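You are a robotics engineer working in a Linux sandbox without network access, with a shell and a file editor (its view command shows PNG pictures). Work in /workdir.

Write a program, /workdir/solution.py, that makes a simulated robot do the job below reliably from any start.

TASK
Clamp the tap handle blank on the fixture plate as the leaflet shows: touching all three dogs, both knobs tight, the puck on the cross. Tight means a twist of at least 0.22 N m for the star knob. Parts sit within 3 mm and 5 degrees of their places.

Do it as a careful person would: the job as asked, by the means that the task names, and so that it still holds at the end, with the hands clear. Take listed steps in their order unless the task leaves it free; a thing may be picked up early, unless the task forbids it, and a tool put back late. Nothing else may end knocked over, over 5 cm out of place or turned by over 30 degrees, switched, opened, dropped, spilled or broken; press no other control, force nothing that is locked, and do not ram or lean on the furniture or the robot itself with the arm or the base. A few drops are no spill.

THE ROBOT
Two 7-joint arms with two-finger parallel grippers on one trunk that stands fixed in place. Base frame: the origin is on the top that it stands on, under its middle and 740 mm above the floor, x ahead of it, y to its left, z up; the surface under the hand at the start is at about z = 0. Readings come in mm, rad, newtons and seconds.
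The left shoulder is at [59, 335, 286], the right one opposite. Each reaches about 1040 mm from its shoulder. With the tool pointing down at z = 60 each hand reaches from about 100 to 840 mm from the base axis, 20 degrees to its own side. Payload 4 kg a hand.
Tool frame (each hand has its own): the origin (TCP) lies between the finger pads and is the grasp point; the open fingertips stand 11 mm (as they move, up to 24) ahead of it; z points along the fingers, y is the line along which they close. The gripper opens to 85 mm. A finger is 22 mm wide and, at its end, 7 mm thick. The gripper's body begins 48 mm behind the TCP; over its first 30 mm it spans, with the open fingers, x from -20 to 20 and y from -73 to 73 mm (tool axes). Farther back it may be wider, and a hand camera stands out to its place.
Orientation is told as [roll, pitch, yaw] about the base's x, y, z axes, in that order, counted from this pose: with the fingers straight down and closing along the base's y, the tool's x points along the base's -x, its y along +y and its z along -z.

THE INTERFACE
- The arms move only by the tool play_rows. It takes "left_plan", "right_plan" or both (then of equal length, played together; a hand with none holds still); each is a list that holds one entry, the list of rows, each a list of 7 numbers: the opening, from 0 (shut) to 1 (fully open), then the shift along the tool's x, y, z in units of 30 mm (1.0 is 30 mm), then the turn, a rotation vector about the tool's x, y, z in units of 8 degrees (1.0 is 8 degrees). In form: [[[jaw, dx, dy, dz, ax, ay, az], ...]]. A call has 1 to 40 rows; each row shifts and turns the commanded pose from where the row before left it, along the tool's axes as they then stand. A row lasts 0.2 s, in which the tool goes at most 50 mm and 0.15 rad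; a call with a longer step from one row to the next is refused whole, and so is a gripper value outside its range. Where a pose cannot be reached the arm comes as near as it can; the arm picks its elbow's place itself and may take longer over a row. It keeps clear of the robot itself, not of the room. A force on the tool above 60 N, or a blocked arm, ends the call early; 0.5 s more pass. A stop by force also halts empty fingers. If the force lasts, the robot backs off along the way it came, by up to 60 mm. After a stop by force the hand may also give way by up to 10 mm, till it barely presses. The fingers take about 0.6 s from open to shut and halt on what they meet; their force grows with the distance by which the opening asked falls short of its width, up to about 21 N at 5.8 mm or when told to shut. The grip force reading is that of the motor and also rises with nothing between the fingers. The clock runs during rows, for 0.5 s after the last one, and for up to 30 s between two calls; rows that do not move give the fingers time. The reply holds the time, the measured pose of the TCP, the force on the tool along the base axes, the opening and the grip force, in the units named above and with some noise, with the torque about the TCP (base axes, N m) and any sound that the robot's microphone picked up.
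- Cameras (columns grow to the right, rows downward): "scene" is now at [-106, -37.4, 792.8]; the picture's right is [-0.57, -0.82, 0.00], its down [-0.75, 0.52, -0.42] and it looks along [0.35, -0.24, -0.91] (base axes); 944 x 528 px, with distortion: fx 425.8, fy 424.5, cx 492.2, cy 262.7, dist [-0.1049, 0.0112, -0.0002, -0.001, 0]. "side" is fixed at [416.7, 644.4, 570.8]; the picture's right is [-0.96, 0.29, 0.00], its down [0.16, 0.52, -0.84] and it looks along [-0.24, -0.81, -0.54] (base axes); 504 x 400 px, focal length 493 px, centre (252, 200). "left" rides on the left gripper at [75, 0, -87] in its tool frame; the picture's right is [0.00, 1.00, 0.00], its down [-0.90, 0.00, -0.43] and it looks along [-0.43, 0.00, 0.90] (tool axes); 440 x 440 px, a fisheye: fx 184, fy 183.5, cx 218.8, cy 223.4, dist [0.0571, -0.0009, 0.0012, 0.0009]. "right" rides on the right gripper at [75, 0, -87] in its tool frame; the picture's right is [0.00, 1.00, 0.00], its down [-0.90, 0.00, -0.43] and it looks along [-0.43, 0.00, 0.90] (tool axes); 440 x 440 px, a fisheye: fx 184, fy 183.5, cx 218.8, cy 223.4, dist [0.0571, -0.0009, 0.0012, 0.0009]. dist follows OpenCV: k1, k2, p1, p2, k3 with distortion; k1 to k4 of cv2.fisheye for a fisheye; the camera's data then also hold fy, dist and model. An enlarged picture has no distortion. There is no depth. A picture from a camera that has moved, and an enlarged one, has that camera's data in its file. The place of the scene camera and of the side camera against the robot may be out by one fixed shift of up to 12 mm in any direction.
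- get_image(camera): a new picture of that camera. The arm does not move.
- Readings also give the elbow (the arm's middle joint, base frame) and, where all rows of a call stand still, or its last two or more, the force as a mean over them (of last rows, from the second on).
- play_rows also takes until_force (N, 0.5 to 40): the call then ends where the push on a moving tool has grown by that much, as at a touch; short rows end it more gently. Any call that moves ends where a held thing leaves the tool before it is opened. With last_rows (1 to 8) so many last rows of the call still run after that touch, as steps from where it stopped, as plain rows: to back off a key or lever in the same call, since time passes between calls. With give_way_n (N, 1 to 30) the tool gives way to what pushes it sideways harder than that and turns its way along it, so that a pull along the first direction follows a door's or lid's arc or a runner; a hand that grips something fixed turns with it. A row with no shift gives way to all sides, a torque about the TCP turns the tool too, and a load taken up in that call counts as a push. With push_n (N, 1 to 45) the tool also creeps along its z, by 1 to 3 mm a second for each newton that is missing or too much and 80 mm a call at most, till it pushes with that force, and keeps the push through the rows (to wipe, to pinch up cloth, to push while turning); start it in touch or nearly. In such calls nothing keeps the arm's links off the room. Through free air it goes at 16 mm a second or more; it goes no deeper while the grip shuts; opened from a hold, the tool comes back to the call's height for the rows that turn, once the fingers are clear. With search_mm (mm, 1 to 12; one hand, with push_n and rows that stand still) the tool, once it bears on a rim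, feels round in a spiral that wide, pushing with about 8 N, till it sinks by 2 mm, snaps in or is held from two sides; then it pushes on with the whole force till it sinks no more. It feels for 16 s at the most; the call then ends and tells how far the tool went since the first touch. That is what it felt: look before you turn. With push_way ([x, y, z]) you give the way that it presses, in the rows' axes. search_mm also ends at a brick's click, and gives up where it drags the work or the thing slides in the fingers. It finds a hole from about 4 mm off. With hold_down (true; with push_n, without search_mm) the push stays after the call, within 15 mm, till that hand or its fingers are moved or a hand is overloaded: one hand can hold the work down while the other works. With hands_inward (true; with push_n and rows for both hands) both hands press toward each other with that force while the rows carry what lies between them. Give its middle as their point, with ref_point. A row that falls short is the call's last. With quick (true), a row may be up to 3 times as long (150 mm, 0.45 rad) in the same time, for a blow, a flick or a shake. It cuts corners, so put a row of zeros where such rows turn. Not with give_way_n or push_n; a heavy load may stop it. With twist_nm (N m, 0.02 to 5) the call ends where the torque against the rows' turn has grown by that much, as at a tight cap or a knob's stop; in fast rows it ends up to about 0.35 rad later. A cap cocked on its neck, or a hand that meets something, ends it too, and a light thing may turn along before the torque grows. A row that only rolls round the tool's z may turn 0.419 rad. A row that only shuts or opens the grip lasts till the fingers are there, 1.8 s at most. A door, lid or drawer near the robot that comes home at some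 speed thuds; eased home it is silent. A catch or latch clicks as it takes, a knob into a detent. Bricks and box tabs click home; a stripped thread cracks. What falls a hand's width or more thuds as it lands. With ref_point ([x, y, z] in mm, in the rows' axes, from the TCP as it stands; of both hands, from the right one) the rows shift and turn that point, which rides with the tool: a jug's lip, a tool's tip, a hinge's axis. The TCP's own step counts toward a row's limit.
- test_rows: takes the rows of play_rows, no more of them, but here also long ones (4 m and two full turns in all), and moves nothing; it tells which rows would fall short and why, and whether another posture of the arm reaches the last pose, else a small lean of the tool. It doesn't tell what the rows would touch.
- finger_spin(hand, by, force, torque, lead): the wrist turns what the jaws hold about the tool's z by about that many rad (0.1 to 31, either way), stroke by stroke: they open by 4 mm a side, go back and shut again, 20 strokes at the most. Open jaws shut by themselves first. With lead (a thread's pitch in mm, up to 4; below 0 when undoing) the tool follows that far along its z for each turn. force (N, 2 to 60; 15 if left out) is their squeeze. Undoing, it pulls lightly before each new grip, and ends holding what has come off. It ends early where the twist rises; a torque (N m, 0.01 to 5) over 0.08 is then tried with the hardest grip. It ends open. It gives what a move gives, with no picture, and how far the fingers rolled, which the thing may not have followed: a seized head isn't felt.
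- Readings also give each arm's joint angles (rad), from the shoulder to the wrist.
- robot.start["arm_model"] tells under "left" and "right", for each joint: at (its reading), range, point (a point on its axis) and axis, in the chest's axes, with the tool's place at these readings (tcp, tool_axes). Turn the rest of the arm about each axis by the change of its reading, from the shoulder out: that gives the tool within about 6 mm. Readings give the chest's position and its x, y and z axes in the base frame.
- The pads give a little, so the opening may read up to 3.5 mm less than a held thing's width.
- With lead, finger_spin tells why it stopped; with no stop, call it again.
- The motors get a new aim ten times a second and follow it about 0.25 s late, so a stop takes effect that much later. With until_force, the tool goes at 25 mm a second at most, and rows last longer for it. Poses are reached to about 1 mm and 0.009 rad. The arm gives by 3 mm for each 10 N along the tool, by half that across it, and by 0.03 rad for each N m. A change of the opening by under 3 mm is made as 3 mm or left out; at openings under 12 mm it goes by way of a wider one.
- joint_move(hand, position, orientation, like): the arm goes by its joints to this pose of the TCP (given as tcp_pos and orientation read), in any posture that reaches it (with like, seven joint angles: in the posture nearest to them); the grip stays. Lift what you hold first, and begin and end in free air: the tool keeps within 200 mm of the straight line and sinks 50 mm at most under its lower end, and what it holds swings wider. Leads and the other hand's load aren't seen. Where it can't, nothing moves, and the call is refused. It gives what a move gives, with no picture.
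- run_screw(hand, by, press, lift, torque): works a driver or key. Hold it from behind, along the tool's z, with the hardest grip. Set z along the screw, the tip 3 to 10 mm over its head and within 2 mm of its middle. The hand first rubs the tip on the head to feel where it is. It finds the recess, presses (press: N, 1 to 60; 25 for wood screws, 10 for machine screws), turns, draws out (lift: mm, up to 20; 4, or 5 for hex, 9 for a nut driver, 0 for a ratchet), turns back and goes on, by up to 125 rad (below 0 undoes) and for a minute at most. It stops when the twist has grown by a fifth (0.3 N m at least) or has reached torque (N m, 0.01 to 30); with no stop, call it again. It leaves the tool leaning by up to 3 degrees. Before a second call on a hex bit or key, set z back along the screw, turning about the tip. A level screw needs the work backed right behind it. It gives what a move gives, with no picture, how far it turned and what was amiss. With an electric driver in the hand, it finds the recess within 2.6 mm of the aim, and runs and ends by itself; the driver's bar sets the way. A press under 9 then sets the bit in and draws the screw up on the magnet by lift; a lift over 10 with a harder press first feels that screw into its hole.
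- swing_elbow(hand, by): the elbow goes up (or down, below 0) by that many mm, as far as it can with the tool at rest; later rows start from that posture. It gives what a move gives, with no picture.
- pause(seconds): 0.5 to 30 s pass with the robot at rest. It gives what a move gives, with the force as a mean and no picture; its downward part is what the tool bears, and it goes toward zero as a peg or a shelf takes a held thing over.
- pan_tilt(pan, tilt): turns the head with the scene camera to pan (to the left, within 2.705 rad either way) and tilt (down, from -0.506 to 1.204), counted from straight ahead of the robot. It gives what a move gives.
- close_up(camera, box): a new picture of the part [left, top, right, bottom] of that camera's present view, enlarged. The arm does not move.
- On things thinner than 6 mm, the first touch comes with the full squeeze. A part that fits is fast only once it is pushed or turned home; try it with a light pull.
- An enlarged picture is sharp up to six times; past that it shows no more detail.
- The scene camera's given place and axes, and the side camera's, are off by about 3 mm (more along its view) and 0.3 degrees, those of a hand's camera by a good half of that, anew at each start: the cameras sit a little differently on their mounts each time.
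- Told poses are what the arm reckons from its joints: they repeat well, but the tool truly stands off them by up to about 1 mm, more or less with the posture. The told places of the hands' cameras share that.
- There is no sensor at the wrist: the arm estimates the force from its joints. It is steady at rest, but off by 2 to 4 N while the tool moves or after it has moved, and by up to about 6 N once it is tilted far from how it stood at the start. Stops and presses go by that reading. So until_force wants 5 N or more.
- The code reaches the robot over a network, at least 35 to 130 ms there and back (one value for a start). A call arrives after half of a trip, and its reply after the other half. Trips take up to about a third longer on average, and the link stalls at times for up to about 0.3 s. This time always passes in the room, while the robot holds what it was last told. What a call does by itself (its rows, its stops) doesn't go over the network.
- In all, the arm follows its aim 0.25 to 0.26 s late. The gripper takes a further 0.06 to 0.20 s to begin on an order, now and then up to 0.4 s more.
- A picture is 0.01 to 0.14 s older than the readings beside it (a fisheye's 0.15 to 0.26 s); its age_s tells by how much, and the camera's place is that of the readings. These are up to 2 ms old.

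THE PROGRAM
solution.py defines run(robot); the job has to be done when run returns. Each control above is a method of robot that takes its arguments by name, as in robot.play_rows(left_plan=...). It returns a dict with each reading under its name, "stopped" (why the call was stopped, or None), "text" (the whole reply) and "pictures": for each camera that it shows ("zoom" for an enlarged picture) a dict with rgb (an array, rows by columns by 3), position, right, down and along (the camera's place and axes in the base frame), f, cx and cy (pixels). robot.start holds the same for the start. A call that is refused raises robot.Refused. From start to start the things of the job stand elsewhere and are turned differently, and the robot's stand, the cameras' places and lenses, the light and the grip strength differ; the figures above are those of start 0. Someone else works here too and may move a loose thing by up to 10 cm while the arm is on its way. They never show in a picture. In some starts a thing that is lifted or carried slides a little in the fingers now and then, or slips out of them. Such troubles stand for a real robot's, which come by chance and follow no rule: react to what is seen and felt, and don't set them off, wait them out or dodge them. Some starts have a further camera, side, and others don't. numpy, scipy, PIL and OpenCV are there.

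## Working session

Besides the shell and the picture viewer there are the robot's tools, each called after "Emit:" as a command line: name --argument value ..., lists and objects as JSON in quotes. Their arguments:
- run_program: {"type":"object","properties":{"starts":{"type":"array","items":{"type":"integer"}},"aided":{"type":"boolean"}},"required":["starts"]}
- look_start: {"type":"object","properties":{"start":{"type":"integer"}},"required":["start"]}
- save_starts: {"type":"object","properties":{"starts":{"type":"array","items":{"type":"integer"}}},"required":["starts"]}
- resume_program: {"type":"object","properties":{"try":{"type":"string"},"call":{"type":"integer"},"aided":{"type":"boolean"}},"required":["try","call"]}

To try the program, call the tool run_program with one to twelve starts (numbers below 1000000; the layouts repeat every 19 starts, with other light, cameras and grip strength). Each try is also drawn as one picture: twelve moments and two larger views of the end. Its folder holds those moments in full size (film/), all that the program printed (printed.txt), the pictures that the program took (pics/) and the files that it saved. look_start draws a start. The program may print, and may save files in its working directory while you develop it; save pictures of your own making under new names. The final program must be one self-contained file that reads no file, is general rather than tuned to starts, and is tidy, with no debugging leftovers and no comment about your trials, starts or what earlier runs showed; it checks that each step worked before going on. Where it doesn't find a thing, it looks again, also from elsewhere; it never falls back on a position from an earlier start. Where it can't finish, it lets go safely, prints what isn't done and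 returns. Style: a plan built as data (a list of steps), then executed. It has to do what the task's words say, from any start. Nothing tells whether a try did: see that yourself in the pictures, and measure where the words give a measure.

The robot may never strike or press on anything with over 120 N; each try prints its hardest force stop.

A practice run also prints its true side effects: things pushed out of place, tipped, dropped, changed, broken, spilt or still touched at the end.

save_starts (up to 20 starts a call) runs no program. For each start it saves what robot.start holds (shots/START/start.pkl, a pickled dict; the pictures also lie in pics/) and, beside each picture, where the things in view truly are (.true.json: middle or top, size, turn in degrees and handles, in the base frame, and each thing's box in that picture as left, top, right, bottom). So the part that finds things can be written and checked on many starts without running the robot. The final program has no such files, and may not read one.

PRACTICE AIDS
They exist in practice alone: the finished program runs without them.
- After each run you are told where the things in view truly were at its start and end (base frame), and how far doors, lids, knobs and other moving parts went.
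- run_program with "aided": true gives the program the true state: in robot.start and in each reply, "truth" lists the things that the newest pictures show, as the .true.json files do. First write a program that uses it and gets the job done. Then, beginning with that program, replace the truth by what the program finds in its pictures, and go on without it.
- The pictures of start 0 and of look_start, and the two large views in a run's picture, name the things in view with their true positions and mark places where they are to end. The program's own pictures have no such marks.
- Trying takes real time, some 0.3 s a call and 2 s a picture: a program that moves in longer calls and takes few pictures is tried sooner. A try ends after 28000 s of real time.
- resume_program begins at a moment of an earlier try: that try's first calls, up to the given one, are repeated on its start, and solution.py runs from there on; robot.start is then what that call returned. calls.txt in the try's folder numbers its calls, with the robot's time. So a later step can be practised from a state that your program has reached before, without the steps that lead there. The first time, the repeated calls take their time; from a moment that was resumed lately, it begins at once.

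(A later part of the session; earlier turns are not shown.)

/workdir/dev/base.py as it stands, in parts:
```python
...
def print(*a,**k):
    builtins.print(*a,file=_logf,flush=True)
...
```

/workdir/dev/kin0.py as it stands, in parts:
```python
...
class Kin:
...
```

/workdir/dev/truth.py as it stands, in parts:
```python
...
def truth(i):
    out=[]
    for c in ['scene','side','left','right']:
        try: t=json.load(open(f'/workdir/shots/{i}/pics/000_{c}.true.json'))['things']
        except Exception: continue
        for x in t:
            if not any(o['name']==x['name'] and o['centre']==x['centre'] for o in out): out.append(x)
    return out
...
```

View /workdir/pics/a.png

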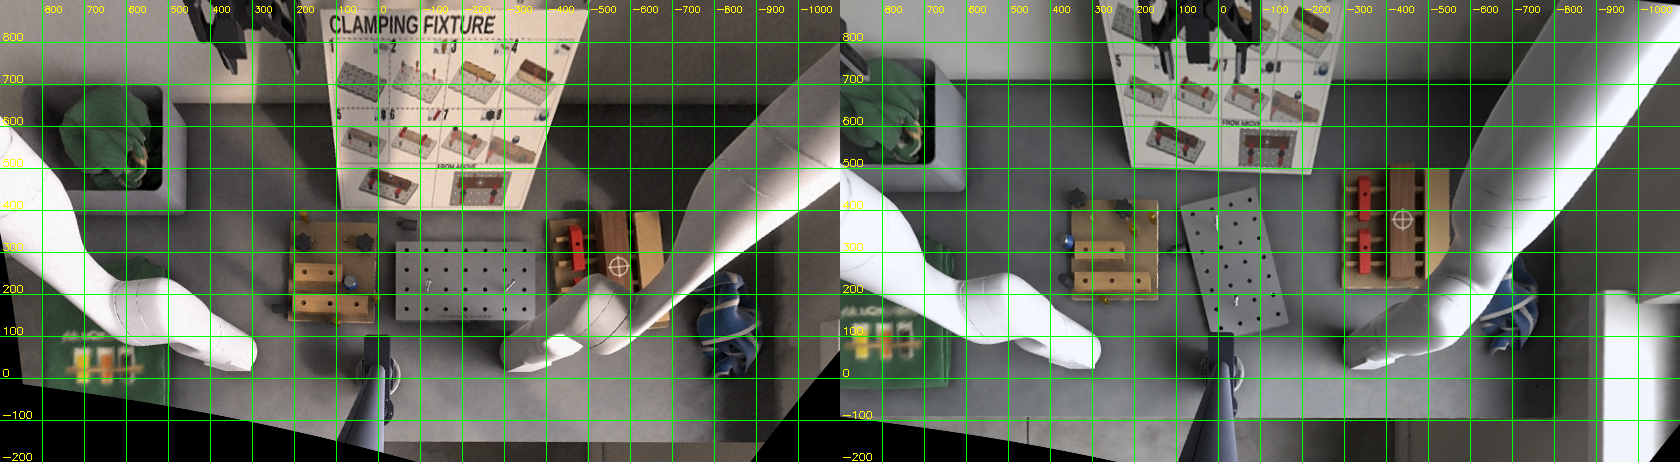

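```bash
cd /workdir; ls; ls dev runs shots; cat dev/base.py; cat dev/kin0.py; cat dev/truth.py
```

```text
dev
pics
runs
shots
solution.py
start0
dev:
__pycache__
base.py
e1.py
e2.py
e3.py
e4.py
e5.py
e6.py
e7.py
e8.py
kin0.py
mont.py
ov.py
truth.py

runs:
002_start0
003_start7
004_start0
005_start2
006_start16
007_start16
008_start16
009_start16
010_start16
011_start16
012_start16
013_start16

shots:
0
1
10
11
12
13
14
15
16
17
18
2
3
4
5
6
7
8
9
import numpy as np, time, pickle, os, sys
from scipy.spatial.transform import Rotation as Rot
R0=np.diag([-1.,1,-1])
def rpy2R(o): return Rot.from_euler('xyz',o).as_matrix()@R0
def R2rpy(R): return Rot.from_matrix(R@R0).as_euler('xyz')
def unit(v):
    v=np.asarray(v,float); return v/np.linalg.norm(v)
def Rz(d): return Rot.from_euler('z',d,degrees=True).as_matrix()
def Ry(d): return Rot.from_euler('y',d,degrees=True).as_matrix()
def Rx(d): return Rot.from_euler('x',d,degrees=True).as_matrix()
class X:
    def __init__(s,robot):
        s.robot=robot; s.r=robot.start; s.jaw={h:min(1,s.r[h+'_width']/85) for h in('left','right')}; s.log=[]
    def pose(s,h): return np.array(s.r[h+'_tcp_pos'],float),rpy2R(s.r[h+'_orientation'])
    def rows(s,h,p,R,jaw,step=40,astep=0.13,frm=None):
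        p0,Ra=frm or s.pose(h)
        rv=Rot.from_matrix(Ra.T@R).as_rotvec()
        n=max(1,int(np.ceil(max(np.linalg.norm(p-p0)/step,np.linalg.norm(rv)/astep))))
        out=[];Rc=Ra
        for i in range(n):
            d=Rc.T@(p-p0)/n
            out.append([jaw,*(d/30),*(rv/n/np.radians(8))]); Rc=Rc@Rot.from_rotvec(rv/n).as_matrix()
        return [[float(x) for x in r] for r in out]
    def play(s,h,rows,**k):
        for i in range(0,len(rows),40):
            t=time.time()
            s.r=s.robot.play_rows(**{h+'_plan':[rows[i:i+40]]},**k)
        return s.r
    def move(s,h,p,R=None,jaw=None,step=40,astep=0.13,**k):
        if R is None: R=s.pose(h)[1]
        if jaw is not None: s.jaw[h]=jaw
        p=np.array(p,float)
        s.play(h,s.rows(h,p,R,s.jaw[h],step,astep),**k)
        q,Q=s.pose(h)
        print(f"move {h} to {p.round(1)} err {(q-p).round(1)} {np.degrees(Rot.from_matrix(Q@R.T).as_rotvec()).round(2)} F {s.r[h+'_wrist_force']} w {s.r[h+'_width']} q {s.r[h+'_joint angles']} t {s.r['time_s']} stop {s.r['stopped']}")
        return s.r
    def grip(s,h,w):
        s.jaw[h]=w/85
        s.play(h,[[s.jaw[h],0,0,0,0,0,0]])
        print('grip',h,w,'->',s.r[h+'_width'],s.r[h+'_finger_force'],s.r[h+'_wrist_force'],s.r[h+'_tcp_pos'])
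    def zoom(s,cam,pt,half,tag=None):
        import cv2
        c=dict((s.robot.start.get('pictures') or {}).get(cam) or pickle.load(open('/workdir/shots/16/start.pkl','rb'))['pictures'][cam])
        if cam in('left','right'):
            p,R=s.pose(cam)
            c['position']=p+R@np.array([75,0,-87.]); c['right']=R@np.array([0,1.,0]); c['down']=R@np.array([-.9027,0,-.4303]); c['along']=R@np.array([-.4303,0,.9027])
        v=np.array([c['right'],c['down'],c['along']])@(np.array(pt)-c['position'])
        r=np.hypot(v[0],v[1]); th=np.arctan2(r,v[2])
        if c.get('model')=='fisheye':
            k=c['dist']; d=th*(1+k[0]*th**2+k[1]*th**4+k[2]*th**6+k[3]*th**8)
        elif c.get('model')=='radial':
            k=c['dist']; t=np.tan(th); d=t*(1+k[0]*t*t+k[1]*t**4)
        else: d=np.tan(th)
        u=c['cx']+c['f']*d*v[0]/r; w=c['cy']+c['f']*d*v[1]/r
        H,W=c['rgb'].shape[:2]; hh=half*H/W
        box=[max(0,u-half),max(0,w-hh),min(W,u+half),min(H,w+hh)]
        r=s.robot.close_up(camera=cam,box=[int(round(b)) for b in box])
        s.log.append(dict(tag=tag,cam=cam,pic=r['pictures']['zoom'],pose={h:s.pose(h) for h in('left','right')},truth=r.get('truth'),box=box))
        return r
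    def save(s): pickle.dump(s.log,open('log.pkl','wb'))
    def truth(s,name,cam='scene'):
        r=s.robot.get_image(camera=cam)
        return [t for t in r['truth'] if name in t['name']]
sys.path.insert(0,'/workdir/dev')
from kin0 import Kin
np.set_printoptions(precision=2,suppress=True,linewidth=170)
def _go(s,h,p,R):
    if not hasattr(s,'kin'): s.kin={h:Kin(pickle.load(open('/workdir/shots/0/start.pkl','rb')),h) for h in('left','right')}
    p=np.array(p,float); q=s.kin[h].best(p,R,np.array(s.r[h+'_joint angles']))
    t=time.time()
    try:
        s.r=s.robot.joint_move(hand=h,position=[float(v) for v in p],orientation=[float(v) for v in R2rpy(R)],like=[float(v) for v in q])
    except s.robot.Refused as e:
        print('REFUSED',e); raise
    pp,Q=s.pose(h)
    print(f"go {h} {p} err {(pp-p).round(1)} {np.degrees(Rot.from_matrix(Q@R.T).as_rotvec()).round(2)} like {q} got {s.r[h+'_joint angles']} t {s.r['time_s']} real {time.time()-t:.1f} stop {s.r['stopped']}")
X.go=_go
def _say(s,h):
    r=s.r; extra={k:v for k,v in r.items() if not k.startswith(('left_','right_','chest','head','pictures','text','truth','left joints','right joints'))}
    print('   ',h,r[h+'_tcp_pos'],r[h+'_orientation'],'F',r[h+'_wrist_force'],'T',r[h+'_ft_torque'],'w',r[h+'_width'],extra)
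X.say=_say
import builtins
_logf=open('log.txt','a')
def print(*a,**k):
    builtins.print(*a,file=_logf,flush=True)
def tip(w): return 10.5+np.sqrt(57.1**2-(37.5-(85-w)/2)**2)-43.4
def _fine(s,h,p,R):
    s.move(h,p,R); s.move(h,p,R)
X.fine=_fine
def _say(s,h):
    r=s.r; extra={k:v for k,v in r.items() if not k.startswith(('left_','right_','chest','head','pictures','text','truth','left joints','right joints','stopped in'))}
    print('   SAY',h,r[h+'_tcp_pos'],r[h+'_orientation'],'F',r[h+'_wrist_force'],'T',r[h+'_ft_torque'],'w',r[h+'_width'],extra)
X.say=_say
import numpy as np
from scipy.spatial.transform import Rotation as Rot
def rot(axis, ang):
    ang=np.asarray(ang,float)
    x,y,z=axis
    K=np.array([[0,-z,y],[z,0,-x],[-y,x,0]])
    return np.eye(3)+np.sin(ang)[...,None,None]*K+(1-np.cos(ang))[...,None,None]*(K@K)
class Kin:
    def __init__(s,start,hand):
        m=start['arm_model'][hand]; s.chest=np.array(start['chest position'],float)
        s.at=np.array(m['at']); s.P=np.array(m['point'])+s.chest; s.A=np.array(m['axis']); s.A/=np.linalg.norm(s.A,axis=1)[:,None]
        s.tcp=np.array(m['tcp'])+s.chest; s.T=np.array(m['tool_axes']).T; s.rng=np.array(m['range'])
        p,R,P,A=s.fk(np.zeros(7)); s.sign=np.sign([A[i][2 if i%2==0 else 1] for i in range(7)]); s.T0=R
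        s.zero=(p,R,P,A)
        s.S=np.array([P[0][0],P[0][1],P[1][2]]); s.l1=P[3][2]-P[1][2]; s.l2=P[5][2]-P[3][2]; s.l3=p[2]-P[5][2]
    def fk(s,q):
        q=np.asarray(q,float); R=np.broadcast_to(np.eye(3),q.shape[:-1]+(3,3)); t=np.zeros(q.shape[:-1]+(3,)); P=[];A=[]
        for i in range(7):
            P.append(R@s.P[i]+t); A.append(R@s.A[i])
            R=R@rot(s.A[i],q[...,i]-s.at[i]); t=P[-1]-R@s.P[i]
        return R@s.tcp+t,R@s.T,np.stack(P,-2),np.stack(A,-2)
    def ik(s,p,R,swivels=np.radians(np.arange(-60,61,15))):
        W=p-R[:,2]*s.l3; d=np.linalg.norm(W-s.S); n=(W-s.S)/d; d=np.clip(d,200,s.l1+s.l2-2)
        a=(s.l1**2-s.l2**2+d*d)/(2*d); h=np.sqrt(s.l1**2-a*a)
        up=np.array([0,0,1.])-n*n[2]; up/=np.linalg.norm(up); side=np.cross(n,up)
        out=[]
        for sw in swivels:
            e=a*n+h*(np.cos(sw)*up+np.sin(sw)*side); z1=e/s.l1; z2=(n*d-e)/s.l2
            y=np.cross(z1,z2); q4=np.arctan2(np.linalg.norm(y),z1@z2); y/=np.linalg.norm(y)
            R3=np.column_stack([np.cross(y,z1),y,z1]); R4=R3@rot([0,1,0],q4); Rw=R4.T@R@s.T0.T
            for s2 in(1,-1):
                for s6 in(1,-1):
                    q=np.array([*zyz(R3,s2),q4,*zyz(Rw,s6)])*s.sign
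                    out.append(q)
        q=np.array(out)
        for _ in range(6):
            pp,RR,P,A=s.fk(q)
            e=np.hstack([(p-pp)/300,Rot.from_matrix(R@RR.transpose(0,2,1)).as_rotvec()])
            J=np.concatenate([np.cross(A,pp[:,None]-P)/300,A],2)
            q=q+(J@np.linalg.solve(J.transpose(0,2,1)@J+1e-4*np.eye(6),e[...,None]))[...,0]
        q=(q+np.pi)%(2*np.pi)-np.pi
        ok=(np.linalg.norm(e,axis=1)<3e-3)&(s.margin(q)>0.03)
        return q[ok]
    def margin(s,q): return np.minimum(q-s.rng[:,0],s.rng[:,1]-q).min(-1)
    def best(s,p,R,q0=None):
        q=s.ik(p,R)
        if not len(q): return None
        m=np.minimum(q-s.rng[:,0],s.rng[:,1]-q)
        E=s.fk(q)[2][:,3,2]
        c=(np.maximum(0,0.6-m)**2).sum(1)*10-E/100+(q[:,1]<0)*0.5+(q[:,5]<0)*0.3
        if q0 is not None: c+=0.15*np.abs(q-q0).sum(1)
        return q[np.argmin(c)]
def zyz(R,sg):
    return np.arctan2(sg*R[1,2],sg*R[0,2]),sg*np.arccos(np.clip(R[2,2],-1,1)),np.arctan2(sg*R[2,1],-sg*R[2,0])
import json,glob,pickle
def truth(i):
    out=[]
    for c in ['scene','side','left','right']:
        try: t=json.load(open(f'/workdir/shots/{i}/pics/000_{c}.true.json'))['things']
        except Exception: continue
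        for x in t:
            if not any(o['name']==x['name'] and o['centre']==x['centre'] for o in out): out.append(x)
    return out
if __name__=='__main__':
  for i in range(19):
    s=pickle.load(open(f'/workdir/shots/{i}/start.pkl','rb'))
    print('--',i,s['left_tcp_pos'],s['right_tcp_pos'],s['head pan, tilt'],s['pictures']['scene']['position'])
    T=truth(i)
    sh={'fixture plate':'PL','brass stop dog':'dog','fiberboard spoil strip':'strip','walnut tap handle blank':'blank','touch-off puck':'puck','heel post':'post','clamp bar':'bar','star knob':'knob','fixture leaflet':'leaf','pin board':'board'}
    L=[]
    for x in sorted(T,key=lambda x:x['name']):
        if x['name'] in sh: L.append(f"{sh[x['name']]}({x['centre'][0]:.0f},{x['centre'][1]:.0f},{x['centre'][2]:.0f};{x['yaw']:.0f}"+(f" T{x['tilt']}" if x['tilt'] else '')+")")
    print(' '.join(L))
```

```bash
cd /workdir; python3 dev/truth.py; cat dev/e7.py | head -150; cat dev/mont.py
```

```text
-- 0 [489.8, 236.2, 255.7] [434.6, -151.0, 296.5] [-0.606, 1.136] [-106.   -37.4  792.8]
dog(181,112,30;21) dog(401,197,30;150) dog(271,208,18;-171) bar(244,-444,28;-91) bar(364,-447,28;-91) strip(300,-611,26;-1) leaf(558,-214,133;-91) PL(247,-143,35;168) post(177,6,35;-9) post(320,164,23;40 T90) board(290,100,14;-90) knob(333,109,24;-9) knob(329,33,24;-134) puck(271,13,20;-90) blank(302,-524,34;-1)
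-- 1 [477.1, 407.5, 252.8] [376.2, -1.4, 309.9] [-0.105, 1.201] [-100.1   -6.3  788.8]
dog(207,187,30;-170) dog(319,103,18;-36) dog(133,220,30;78) bar(230,-382,28;-89) bar(350,-381,28;-89) strip(291,-547,26;1) leaf(511,-91,133;-86) PL(220,-100,35;-90) post(170,323,15;39 T100) post(295,229,23;-94 T90) knob(346,173,24;70) knob(279,173,24;-151) puck(282,100,14;-95 T30) blank(290,-460,34;1)
-- 2 [474.5, 387.8, 301.3] [372.5, -53.2, 326.1] [-0.234, 1.148] [-97.1 -15.  792.1]
dog(284,282,30;72) dog(279,244,30;173) dog(269,103,30;-154) bar(259,-376,28;-92) bar(379,-380,28;-92) strip(315,-543,26;-2) leaf(497,-72,133;-86) PL(220,-100,35;-90) post(90,264,11;-93 T90) post(271,145,35;-169) knob(364,263,24;-146) knob(218,136,24;83) puck(322,105,20;-11) blank(317,-456,34;-2)
-- 3 [399.6, 227.1, 342.4] [419.0, -189.5, 329.1] [-0.209, 1.201] [-101.1  -12.6  788.8]
dog(235,293,8;180 T90) dog(413,150,18;43) dog(245,154,30;-118) bar(251,-390,28;-92) bar(371,-393,28;-92) strip(306,-556,26;-2) leaf(570,-167,133;-89) PL(270,-150,35;-90) post(193,258,23;80) post(279,52,35;165) board(290,150,14;-90) knob(426,208,14;49 T48) knob(164,97,12;40 T3) puck(332,40,15;-7 T33) blank(309,-469,34;-2)
-- 4 [480.6, 253.2, 269.4] [438.0, -140.3, 335.8] [-0.332, 1.025] [-89.6 -24.2 800.7]
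dog(413,222,18;-102) dog(332,171,30;-69) dog(366,61,30;-9) bar(247,-375,28;-89) bar(367,-373,28;-89) strip(310,-539,26;1) leaf(568,-98,133;-88) PL(270,-150,35;-90) post(167,201,23;128) post(427,177,14;-74 T66) board(290,150,14;-90) knob(194,261,12;-75 T3) knob(277,59,24;-34) puck(245,193,20;67) blank(308,-452,34;1)
-- 5 [407.4, 213.6, 348.8] [497.8, -218.7, 286.7] [-0.187, 1.07] [-90.2 -13.2 797.4]
dog(262,41,18;-121) dog(220,258,18;22) dog(405,9,8;1 T90) bar(231,-392,28;-90) bar(351,-391,28;-90) strip(292,-557,26;0) leaf(569,-278,133;-93) PL(270,-150,35;-90) post(271,262,15;178 T100) post(404,103,35;166) board(290,150,14;-90) knob(373,228,24;27) knob(386,157,24;-86) puck(314,64,20;33) blank(292,-470,34;0)
-- 6 [475.0, 263.5, 299.2] [437.7, -140.3, 302.8] [-0.424, 1.175] [-103.1  -25.7  790.3]
dog(308,258,18;156) dog(246,191,30;11) dog(340,53,30;-25) bar(249,-399,28;-94) bar(369,-406,28;-94) strip(298,-567,26;-4) leaf(573,-186,133;-89) PL(232,-144,35;-83) post(415,44,23;45) post(193,52,35;7) board(290,150,14;-90) knob(389,216,24;72) knob(401,114,24;-97) puck(290,102,20;100) blank(304,-480,34;-4)
-- 7 [428.9, 165.6, 291.8] [484.6, -246.7, 334.5] [-0.253, 1.127] [-95.8 -16.7 793.4]
dog(123,94,18;117) dog(177,3,18;103) dog(358,167,30;85) bar(173,-460,28;-84) bar(293,-448,28;-84) strip(249,-618,26;6) leaf(486,-123,133;-90) PL(220,-200,35;-90) post(156,221,15;33 T100) post(353,-65,11;174 T90) board(244,108,14;-91) knob(300,170,24;-121) knob(300,31,24;109) puck(214,65,20;107) blank(241,-532,34;6)
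-- 8 [411.5, 505.9, 314.2] [373.2, 45.2, 292.7] [-0.175, 1.103] [-92.7 -11.9 795. ]
dog(268,141,18;80) dog(160,214,13;-78 T106) dog(169,346,18;-98) bar(235,-290,28;-91) bar(355,-292,28;-91) strip(293,-456,26;-1) leaf(569,26,133;-89) PL(232,-108,35;176) post(242,272,31;20 T43) post(197,139,15;39 T100) board(290,250,14;-90) knob(360,300,24;90) knob(390,169,24;-85) puck(364,359,15;80 T38) blank(294,-369,34;-1)
-- 9 [416.4, 468.8, 302.5] [375.2, -15.3, 263.5] [-0.278, 1.183] [-100.8  -16.8  789.7]
dog(246,235,30;-98) dog(263,349,30;93) dog(312,189,30;-41) bar(266,-333,28;-90) bar(386,-334,28;-90) strip(325,-498,26;0) leaf(560,-50,133;-90) PL(266,-75,35;-26) post(317,246,35;-98) post(244,168,35;126) board(290,250,14;-90) knob(367,325,24;-45) knob(388,225,24;-75) puck(206,357,16;81 T44) blank(325,-411,34;0)
-- 10 [415.9, 196.2, 343.1] [444.7, -118.4, 245.5] [-0.489, 1.114] [-100.4  -31.6  794.2]
dog(240,176,30;-84) dog(180,62,30;-179) dog(265,112,30;128) bar(236,-379,28;-88) bar(356,-376,28;-88) strip(300,-542,26;2) leaf(574,-94,133;-92) PL(265,-97,35;170) post(265,26,11;71 T90) post(167,101,23;19) board(290,150,14;-90) knob(369,219,24;76) knob(384,144,24;149) puck(346,55,20;-170) blank(297,-455,34;2)
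-- 11 [380.0, 258.8, 334.7] [446.4, -108.3, 280.7] [-0.115, 1.201] [-100.2   -6.9  788.8]
dog(288,42,18;-178) dog(244,174,27;101 T50) dog(224,256,18;56) bar(246,-382,28;-94) bar(366,-390,28;-94) strip(295,-551,26;-4) leaf(567,-93,133;-94) PL(270,-150,35;-90) post(249,36,14;17 T99) post(166,241,23;53) board(290,150,14;-90) knob(353,219,24;-97) knob(378,40,18;-91 T55) puck(390,121,20;-55) blank(301,-464,34;-4)
-- 12 [355.0, 516.8, 350.2] [375.0, 20.9, 331.7] [-0.255, 1.178] [-99.8 -15.7 790.1]
dog(168,268,18;111) dog(321,200,30;86) dog(349,157,30;-46) bar(279,-323,28;-90) bar(399,-322,28;-90) strip(339,-488,26;0) leaf(573,-2,133;-92) PL(252,-29,35;-166) post(288,106,11;15 T90) post(203,347,35;79) board(290,250,14;-90) knob(396,328,24;-6) knob(373,222,24;162) puck(307,360,15;132 T35) blank(339,-401,34;0)
-- 13 [431.8, 157.8, 305.8] [480.5, -254.0, 255.5] [-0.297, 1.089] [-93.6 -20.3 796. ]
dog(157,140,18;70) dog(231,178,30;99) dog(264,23,30;170) bar(245,-443,28;-90) bar(365,-443,28;-90) strip(304,-608,26;0) leaf(553,-98,133;-92) PL(270,-200,35;-90) post(234,132,31;-15 T43) post(188,192,23;-33) board(285,92,14;-86) knob(382,189,24;180) knob(357,66,24;94) puck(366,5,20;170) blank(304,-521,34;0)
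-- 14 [410.3, 439.2, 335.7] [374.3, -36.6, 315.9] [-0.131, 1.134] [-94.8  -8.6 792.8]
dog(184,353,30;92) dog(243,290,27;-20 T50) dog(133,228,8;-96 T90) bar(221,-297,28;-82) bar(340,-281,28;-82) strip(303,-452,26;8) leaf(570,-15,133;-90) PL(268,-79,35;164) post(455,248,11;85 T90) post(138,209,11;85 T90) board(286,248,14;-94) knob(392,321,24;-12) knob(357,189,24;-145) puck(279,140,16;-82 T40) blank(291,-366,34;8)
-- 15 [435.4, 148.1, 292.1] [423.1, -180.2, 340.5] [-0.616, 1.161] [-108.1  -36.8  791.2]
dog(264,188,30;13) dog(116,31,18;-74) dog(217,4,30;-101) bar(198,-452,28;-97) bar(318,-466,28;-97) strip(238,-623,26;-7) leaf(518,-145,133;-93) PL(220,-200,35;-90) post(210,211,15;-11 T100) post(166,196,35;107) board(240,100,14;-90) knob(326,212,12;-126 T3) knob(337,73,24;150) puck(257,20,20;8) blank(248,-537,34;-7)
-- 16 [443.3, 122.7, 305.9] [425.0, -174.9, 346.8] [-0.508, 1.201] [-107.4  -29.2  788.8]
dog(287,19,30;-143) dog(193,-8,18;140) dog(211,26,30;59) bar(200,-440,28;-90) bar(320,-440,28;-90) strip(260,-605,26;0) leaf(502,-162,133;-94) PL(220,-200,35;-90) post(180,91,35;-139) post(291,163,35;172) board(225,100,14;-88) knob(260,103,24;178) knob(351,95,12;-174 T3) puck(352,7,16;43 T38) blank(260,-518,34;0)
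-- 17 [437.0, 323.3, 335.7] [376.5, 1.7, 280.6] [-0.482, 1.073] [-97.4 -32.7 797. ]
dog(194,83,22;156 T72) dog(343,110,30;-63) dog(264,180,30;32) bar(250,-376,28;-90) bar(370,-375,28;-90) strip(311,-540,26;0) leaf(495,-67,133;-91) PL(184,-91,35;-90) post(278,244,35;-58) post(94,140,11;91 T90) board(246,189,14;-88) knob(349,231,24;94) knob(317,162,24;92) puck(220,147,20;12) blank(310,-453,34;0)
-- 18 [429.5, 333.4, 352.7] [456.7, -54.2, 264.5] [-0.223, 1.04] [-88.6 -16.2 799.5]
dog(169,242,18;7) dog(160,174,13;102 T107) dog(246,192,30;-72) bar(232,-336,28;-91) bar(352,-337,28;-91) strip(289,-502,26;-1) leaf(568,-43,133;-88) PL(270,-100,35;-90) post(200,296,35;-66) post(333,121,35;-147) board(290,200,14;-90) knob(418,115,12;66 T3) knob(321,177,24;-90) puck(278,74,14;-12 T121) blank(291,-415,34;-1)
def run(robot):
    x=X(robot); x.jaw['left']=0; h='left'
    def T():
        t=[t for t in x.r['truth'] if 'knob' in t['name'] and t['centre'][1]<-200]
        r=x.r
        print(r['time_s'],r[h+'_tcp_pos'],r[h+'_orientation'],'F',r[h+'_wrist_force'],'T',r[h+'_ft_torque'],'w',r[h+'_width'],r['stopped'],[(a['centre'],a['yaw'],a['tilt'],a['foot_top_z']) for a in t],{k:v for k,v in r.items() if 'sound' in k or 'hear' in k})
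    robot.get_image(camera='left')
    a=np.radians(20)/np.radians(8)
    for i in range(12):
        x.play(h,[[0,0,0,0,0,0,a]]*6,twist_nm=0.3); T()
        if x.r['stopped']: break
        x.play(h,[[50/85,0,0,0,0,0,0]]); T()
        x.play(h,[[50/85,0,0,0,0,0,-a]]*6)
        z=[t for t in robot.get_image(camera='left')['truth'] if 'knob' in t['name'] and t['centre'][1]<-200][0]['foot_top_z'][0]
        x.move(h,[200,-290,z+12+tip(38)],jaw=50/85)
        x.play(h,[[0,0,0,0,0,0,0]]); T()
    print(x.r['text'])
    x.play(h,[[0,0,0,0,0,0,0]]*3); T()
    x.play(h,[[0,0,0,0,0,0,.3]]*10,twist_nm=0.3); T()
    x.play(h,[[0,0,0,0,0,0,0]]*3); T()
    x.play(h,[[50/85,0,0,0,0,0,0]]); T()
import sys
from PIL import Image, ImageDraw
def mont(files,out,cols=3,w=None,label=True):
    ims=[Image.open(f).convert('RGB') if isinstance(f,str) else Image.fromarray(f) for f in files]
    if w: ims=[i.resize((w,int(i.height*w/i.width)),Image.LANCZOS) for i in ims]
    W=max(i.width for i in ims);H=max(i.height for i in ims)
    rows=(len(ims)+cols-1)//cols
    M=Image.new('RGB',(W*cols,H*rows))
    d=ImageDraw.Draw(M)
    for k,i in enumerate(ims):
        M.paste(i,((k%cols)*W,(k//cols)*H))
        if label and isinstance(files[k],str): d.text(((k%cols)*W+3,(k//cols)*H+3),files[k].split('/')[-1],fill=(255,255,0))
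    M.save(out)
if __name__=='__main__':
    mont(sys.argv[4:],sys.argv[1],int(sys.argv[2]),int(sys.argv[3]) or None)
```

View /workdir/start0/pics/000_scene.png

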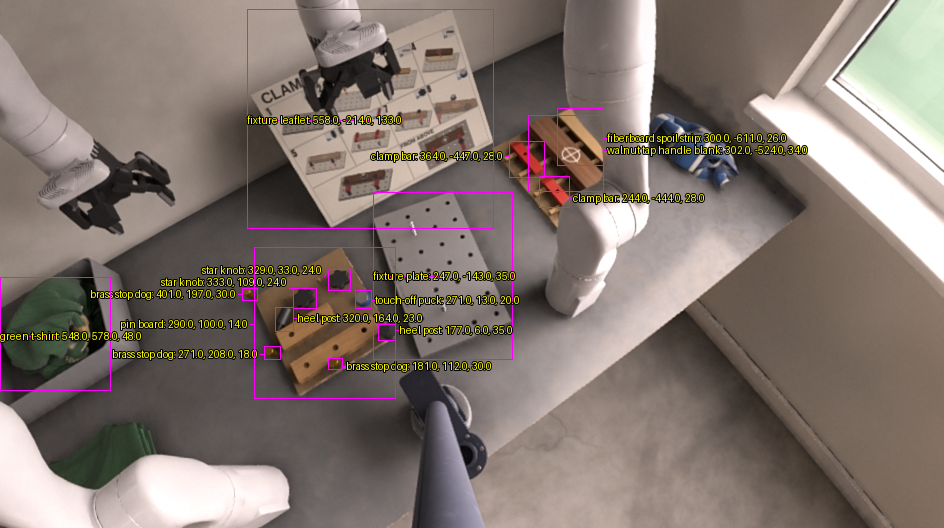

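```bash
cd /workdir; python3 - <<'E'
import sys,pickle,numpy as np
sys.path.insert(0,'dev')
from truth import truth
seen=set()
for i in (16,0,3):
  for t in truth(i):
    if t['name'] not in seen or (i==3 and t.get('tilt')):
        seen.add(t['name']); print({k:v for k,v in t.items() if k not in('box',)})
s=pickle.load(open('shots/16/start.pkl','rb'))
print(s.keys())
for h in('left','right'):
    for k,v in s['arm_model'][h].items(): print(h,k,v)
print({k:v for k,v in s['pictures']['scene'].items() if k!='rgb'})
print({k:v for k,v in s['pictures']['left'].items() if k!='rgb'})
from kin0 import Kin
k=Kin(s,'left'); print(k.sign,k.T0.round(3),k.zero[2].round(1),k.zero[0].round(1))
k=Kin(s,'right'); print(k.sign,k.T0.round(3),k.zero[2].round(1),k.zero[0].round(1))
E
cat dev/e6.py | head -80
```

```text
{'name': 'fixture plate', 'centre': [220.0, -200.0, 35.0], 'size': [320.0, 180.0, 70.0], 'yaw': -90.0, 'tilt': 0, 'foot_top_z': [0.0, 70.0]}
{'name': 'brass stop dog', 'centre': [287.0, 19.0, 30.0], 'size': [16.0, 16.0, 36.0], 'yaw': -143.0, 'tilt': 0, 'foot_top_z': [12.0, 48.0]}
{'name': 'fiberboard spoil strip', 'centre': [260.0, -605.0, 26.0], 'size': [250.0, 55.0, 8.0], 'yaw': 0.0, 'tilt': 0, 'foot_top_z': [22.0, 30.0]}
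{'name': 'walnut tap handle blank', 'centre': [260.0, -518.0, 34.0], 'size': [250.0, 55.0, 24.0], 'yaw': 0.0, 'tilt': 0, 'foot_top_z': [22.0, 46.0]}
{'name': 'touch-off puck', 'centre': [352.0, 7.0, 16.0], 'size': [30.0, 30.0, 16.0], 'yaw': 43.0, 'tilt': 38, 'foot_top_z': [-4.0, 35.0]}
{'name': 'heel post', 'centre': [180.0, 91.0, 35.0], 'size': [22.0, 22.0, 46.0], 'yaw': -139.0, 'tilt': 0, 'foot_top_z': [12.0, 58.0]}
{'name': 'clamp bar', 'centre': [200.0, -440.0, 28.0], 'size': [24.0, 103.0, 12.0], 'yaw': -90.0, 'tilt': 0, 'foot_top_z': [22.0, 34.0]}
{'name': 'star knob', 'centre': [260.0, 103.0, 24.0], 'size': [42.0, 38.0, 23.0], 'yaw': 178.0, 'tilt': 0, 'foot_top_z': [12.0, 35.0]}
{'name': 'fixture leaflet', 'centre': [502.0, -162.0, 133.0], 'size': [420.0, 193.0, 265.0], 'yaw': -94.0, 'tilt': 0, 'foot_top_z': [0.0, 265.0]}
{'name': 'pin board', 'centre': [225.0, 100.0, 14.0], 'size': [200.0, 230.0, 28.0], 'yaw': -88.0, 'tilt': 0, 'foot_top_z': [0.0, 28.0]}
{'name': 'green t-shirt', 'centre': [548.0, 578.0, 48.0], 'corners': [[463.0, 679.0, 6.0], [484.0, 502.0, 65.0], [638.0, 507.0, 7.0], [612.0, 725.0, 11.0]], 'top_z': 148.0, 'own_corners': [[642.0, 586.0, 7.0], [537.0, 559.0, 6.0], [628.0, 707.0, 16.0], [617.0, 518.0, 5.0]], 'lies_open': 0.12, 'neck': [437.0, 610.0, 9.0]}
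{'name': 'brass stop dog', 'centre': [235.0, 293.0, 8.0], 'size': [16.0, 16.0, 36.0], 'yaw': 180.0, 'tilt': 90, 'foot_top_z': [-3.0, 19.0]}
{'name': 'touch-off puck', 'centre': [332.0, 40.0, 15.0], 'size': [30.0, 30.0, 16.0], 'yaw': -7.0, 'tilt': 33, 'foot_top_z': [-1.0, 31.0]}
{'name': 'star knob', 'centre': [426.0, 208.0, 14.0], 'size': [42.0, 38.0, 23.0], 'yaw': 49.0, 'tilt': 48, 'foot_top_z': [-14.0, 42.0]}
{'name': 'star knob', 'centre': [164.0, 97.0, 12.0], 'size': [42.0, 38.0, 23.0], 'yaw': 40.0, 'tilt': 3, 'foot_top_z': [-1.0, 25.0]}
{'name': 'stock board', 'centre': [308.0, -471.0, 11.0], 'size': [250.0, 270.0, 22.0], 'yaw': -92.0, 'tilt': 0, 'foot_top_z': [0.0, 22.0]}
dict_keys(['stopped', 'text', 'time_s', 'left_tcp_pos', 'left_orientation', 'left_wrist_force', 'left_ft_torque', 'left_width', 'left_finger_force', 'left_joint angles', 'left_elbow', 'right_tcp_pos', 'right_orientation', 'right_wrist_force', 'right_ft_torque', 'right_width', 'right_finger_force', 'right_joint angles', 'right_elbow', 'chest position', 'chest axes', 'head pan, tilt', 'pictures', 'arm_model'])
left at [0.10647, 0.36634, -0.55955, 1.47079, 0.19635, 1.35996, 2.46458]
left range [[-3.05433, 3.05433], [-2.19911, 2.19911], [-3.05433, 3.05433], [0.03491, 2.53073], [-3.05433, 3.05433], [-2.04204, 2.04204], [-3.05433, 3.05433]]
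left point [[60.0, 330.0, -128.3], [60.6, 335.3, 0.0], [136.2, 333.7, 196.5], [207.4, 320.6, 394.1], [362.5, 187.9, 351.8], [443.2, 122.8, 329.7], [443.2, 122.7, 162.2]]
left axis [[0.0, 0.0, -1.0], [0.1063, 0.9943, 0.0], [0.3562, -0.0381, 0.9336], [0.5829, 0.79, -0.1902], [0.7622, -0.6127, -0.2088], [0.6266, 0.7793, 0.0006], [0.0008, 0.0001, -1.0]]
left slides [False, False, False, False, False, False, False]
left tcp [443.3, 122.7, 20.2]
left tool_axes [[-1.0, 0.0001, -0.0008], [0.0001, 1.0, 0.0001], [0.0008, 0.0001, -1.0]]
right at [-0.19094, 0.28938, -0.79709, 1.48109, 0.20717, 1.457, 2.53335]
right range [[-3.05433, 3.05433], [-2.19911, 2.19911], [-3.05433, 3.05433], [0.03491, 2.53073], [-3.05433, 3.05433], [-2.04204, 2.04204], [-3.05433, 3.05433]]
right point [[60.0, -330.0, -128.3], [59.0, -335.3, 0.0], [116.7, -352.9, 201.7], [172.2, -359.1, 404.6], [338.7, -235.5, 382.4], [424.9, -175.2, 370.5], [425.0, -175.0, 203.0]]
right axis [[0.0, 0.0, 1.0], [0.1897, 0.9818, 0.0], [-0.2802, 0.0541, -0.9584], [-0.5405, 0.8162, 0.2041], [-0.8152, -0.5681, 0.1127], [-0.5718, 0.8204, -0.0003], [-0.0009, -0.0003, 1.0]]
right slides [False, False, False, False, False, False, False]
right tcp [425.1, -175.0, 61.0]
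right tool_axes [[-1.0, -0.0005, -0.0009], [-0.0005, 1.0, 0.0003], [0.0009, 0.0003, -1.0]]
{'position': array([-107.4,  -29.2,  788.8]), 'right': array([-0.4859, -0.874 ,  0.    ]), 'down': array([-0.8146,  0.4529, -0.3624]), 'along': array([ 0.3167, -0.1761, -0.932 ]), 'f': 507.3, 'cx': 492.2, 'cy': 262.7, 'fy': 505.7, 'dist': array([-0.1049,  0.0112, -0.0002, -0.001 ,  0.    ]), 'model': 'radial', 'age_s': 0.023}
{'position': array([368.4, 123.2, 393.7]), 'right': array([-8.0e-04,  1.0e+00,  1.3e-03]), 'down': array([9.030e-01, 1.000e-04, 4.297e-01]), 'along': array([ 0.4297,  0.0016, -0.903 ]), 'f': 184.0, 'cx': 218.8, 'cy': 223.4, 'fy': 183.5, 'dist': array([ 0.0571, -0.0009,  0.0012,  0.0009]), 'model': 'fisheye', 'age_s': 0.2}
[-1.  1.  1.  1.  1.  1.  1.] [[-1. -0. -0.]
 [ 0. -1. -0.]
 [-0. -0.  1.]] [[  59.8  330.   157.5]
 [  59.8  335.3  285.8]
 [  59.8  341.8  496.2]
 [  59.8  335.4  706.6]
 [  59.8  329.   915. ]
 [  59.8  328.8 1021. ]
 [  59.8  328.6 1188.5]] [  59.8  328.6 1330.5]
[ 1.  1. -1.  1. -1.  1. -1.] [[-1. -0. -0.]
 [ 0. -1.  0.]
 [-0.  0.  1.]] [[  59.8 -330.   157.5]
 [  59.8 -335.4  285.8]
 [  59.8 -341.7  496.2]
 [  59.8 -335.4  706.6]
 [  59.7 -329.   915. ]
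 [  59.7 -328.8 1020.9]
 [  59.6 -328.6 1188.4]] [  59.6 -328.6 1330.4]
def run(robot):
    x=X(robot)
    def test(h,poses,tag):
        frm=x.pose(h); rows=[]
        for p,R in poses:
            rows+=x.rows(h,np.array(p,float),R,1,1e4,10,frm); frm=(np.array(p,float),R)
        r=robot.test_rows(**{h+'_plan':[rows]}); print(tag,'|',r['text'])
    x.move('right',[400,-350,380],R0)
    x.go('right',[200,-700,300],Rz(-150)@R0)
    x.go('left',[260,-100,150],Rz(100)@R0)
    robot.get_image(camera='scene')
    B=np.array([60,-330,60.])
    for az in (20,50,80):
      d=np.array([np.cos(np.radians(az)),np.sin(np.radians(az)),0])
      for rel in (180,90,0):
        R=Rz(az+rel)@R0
        test('left',[(B+d*250+[0,0,90],R),(B+d*250,R),(B,R)],f'rightbase az {az} camrel {rel}')
    d=np.array([np.cos(.4),np.sin(.4),0])
    for lean in (10,20,30):
        R=Rz(23)@Ry(lean)@Rz(180)@R0
        test('left',[(B+d*250+[0,0,90],R),(B+d*250,R),(B,R)],f'rightbase lean {lean}')
    B=np.array([0,0,60.])
    for az in (0,-40,40):
      d=np.array([np.cos(np.radians(az)),np.sin(np.radians(az)),0])
      for rel in (180,90,0):
        R=Rz(az+rel)@R0
        test('left',[(np.array([260,-100,150]),R),(B+d*300,R),(B,R)],f'mast az {az} camrel {rel}')
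    B=np.array([60,330,60.])
    for lean in (20,35,50):
      for rel in (180,0):
        R=Ry(lean)@Rz(rel+1 if rel==0 else rel)@R0
        test('left',[(np.array([400,200,150]),R),(B+[300,0,0],R),(B,R)],f'own lean {lean} camrel {rel}')
    x.zoom('scene',[0,0,60],120,'mast'); x.zoom('left',[0,0,60],80,'mast');x.zoom('left',[60,-330,120],100,'base')
    x.save()
```

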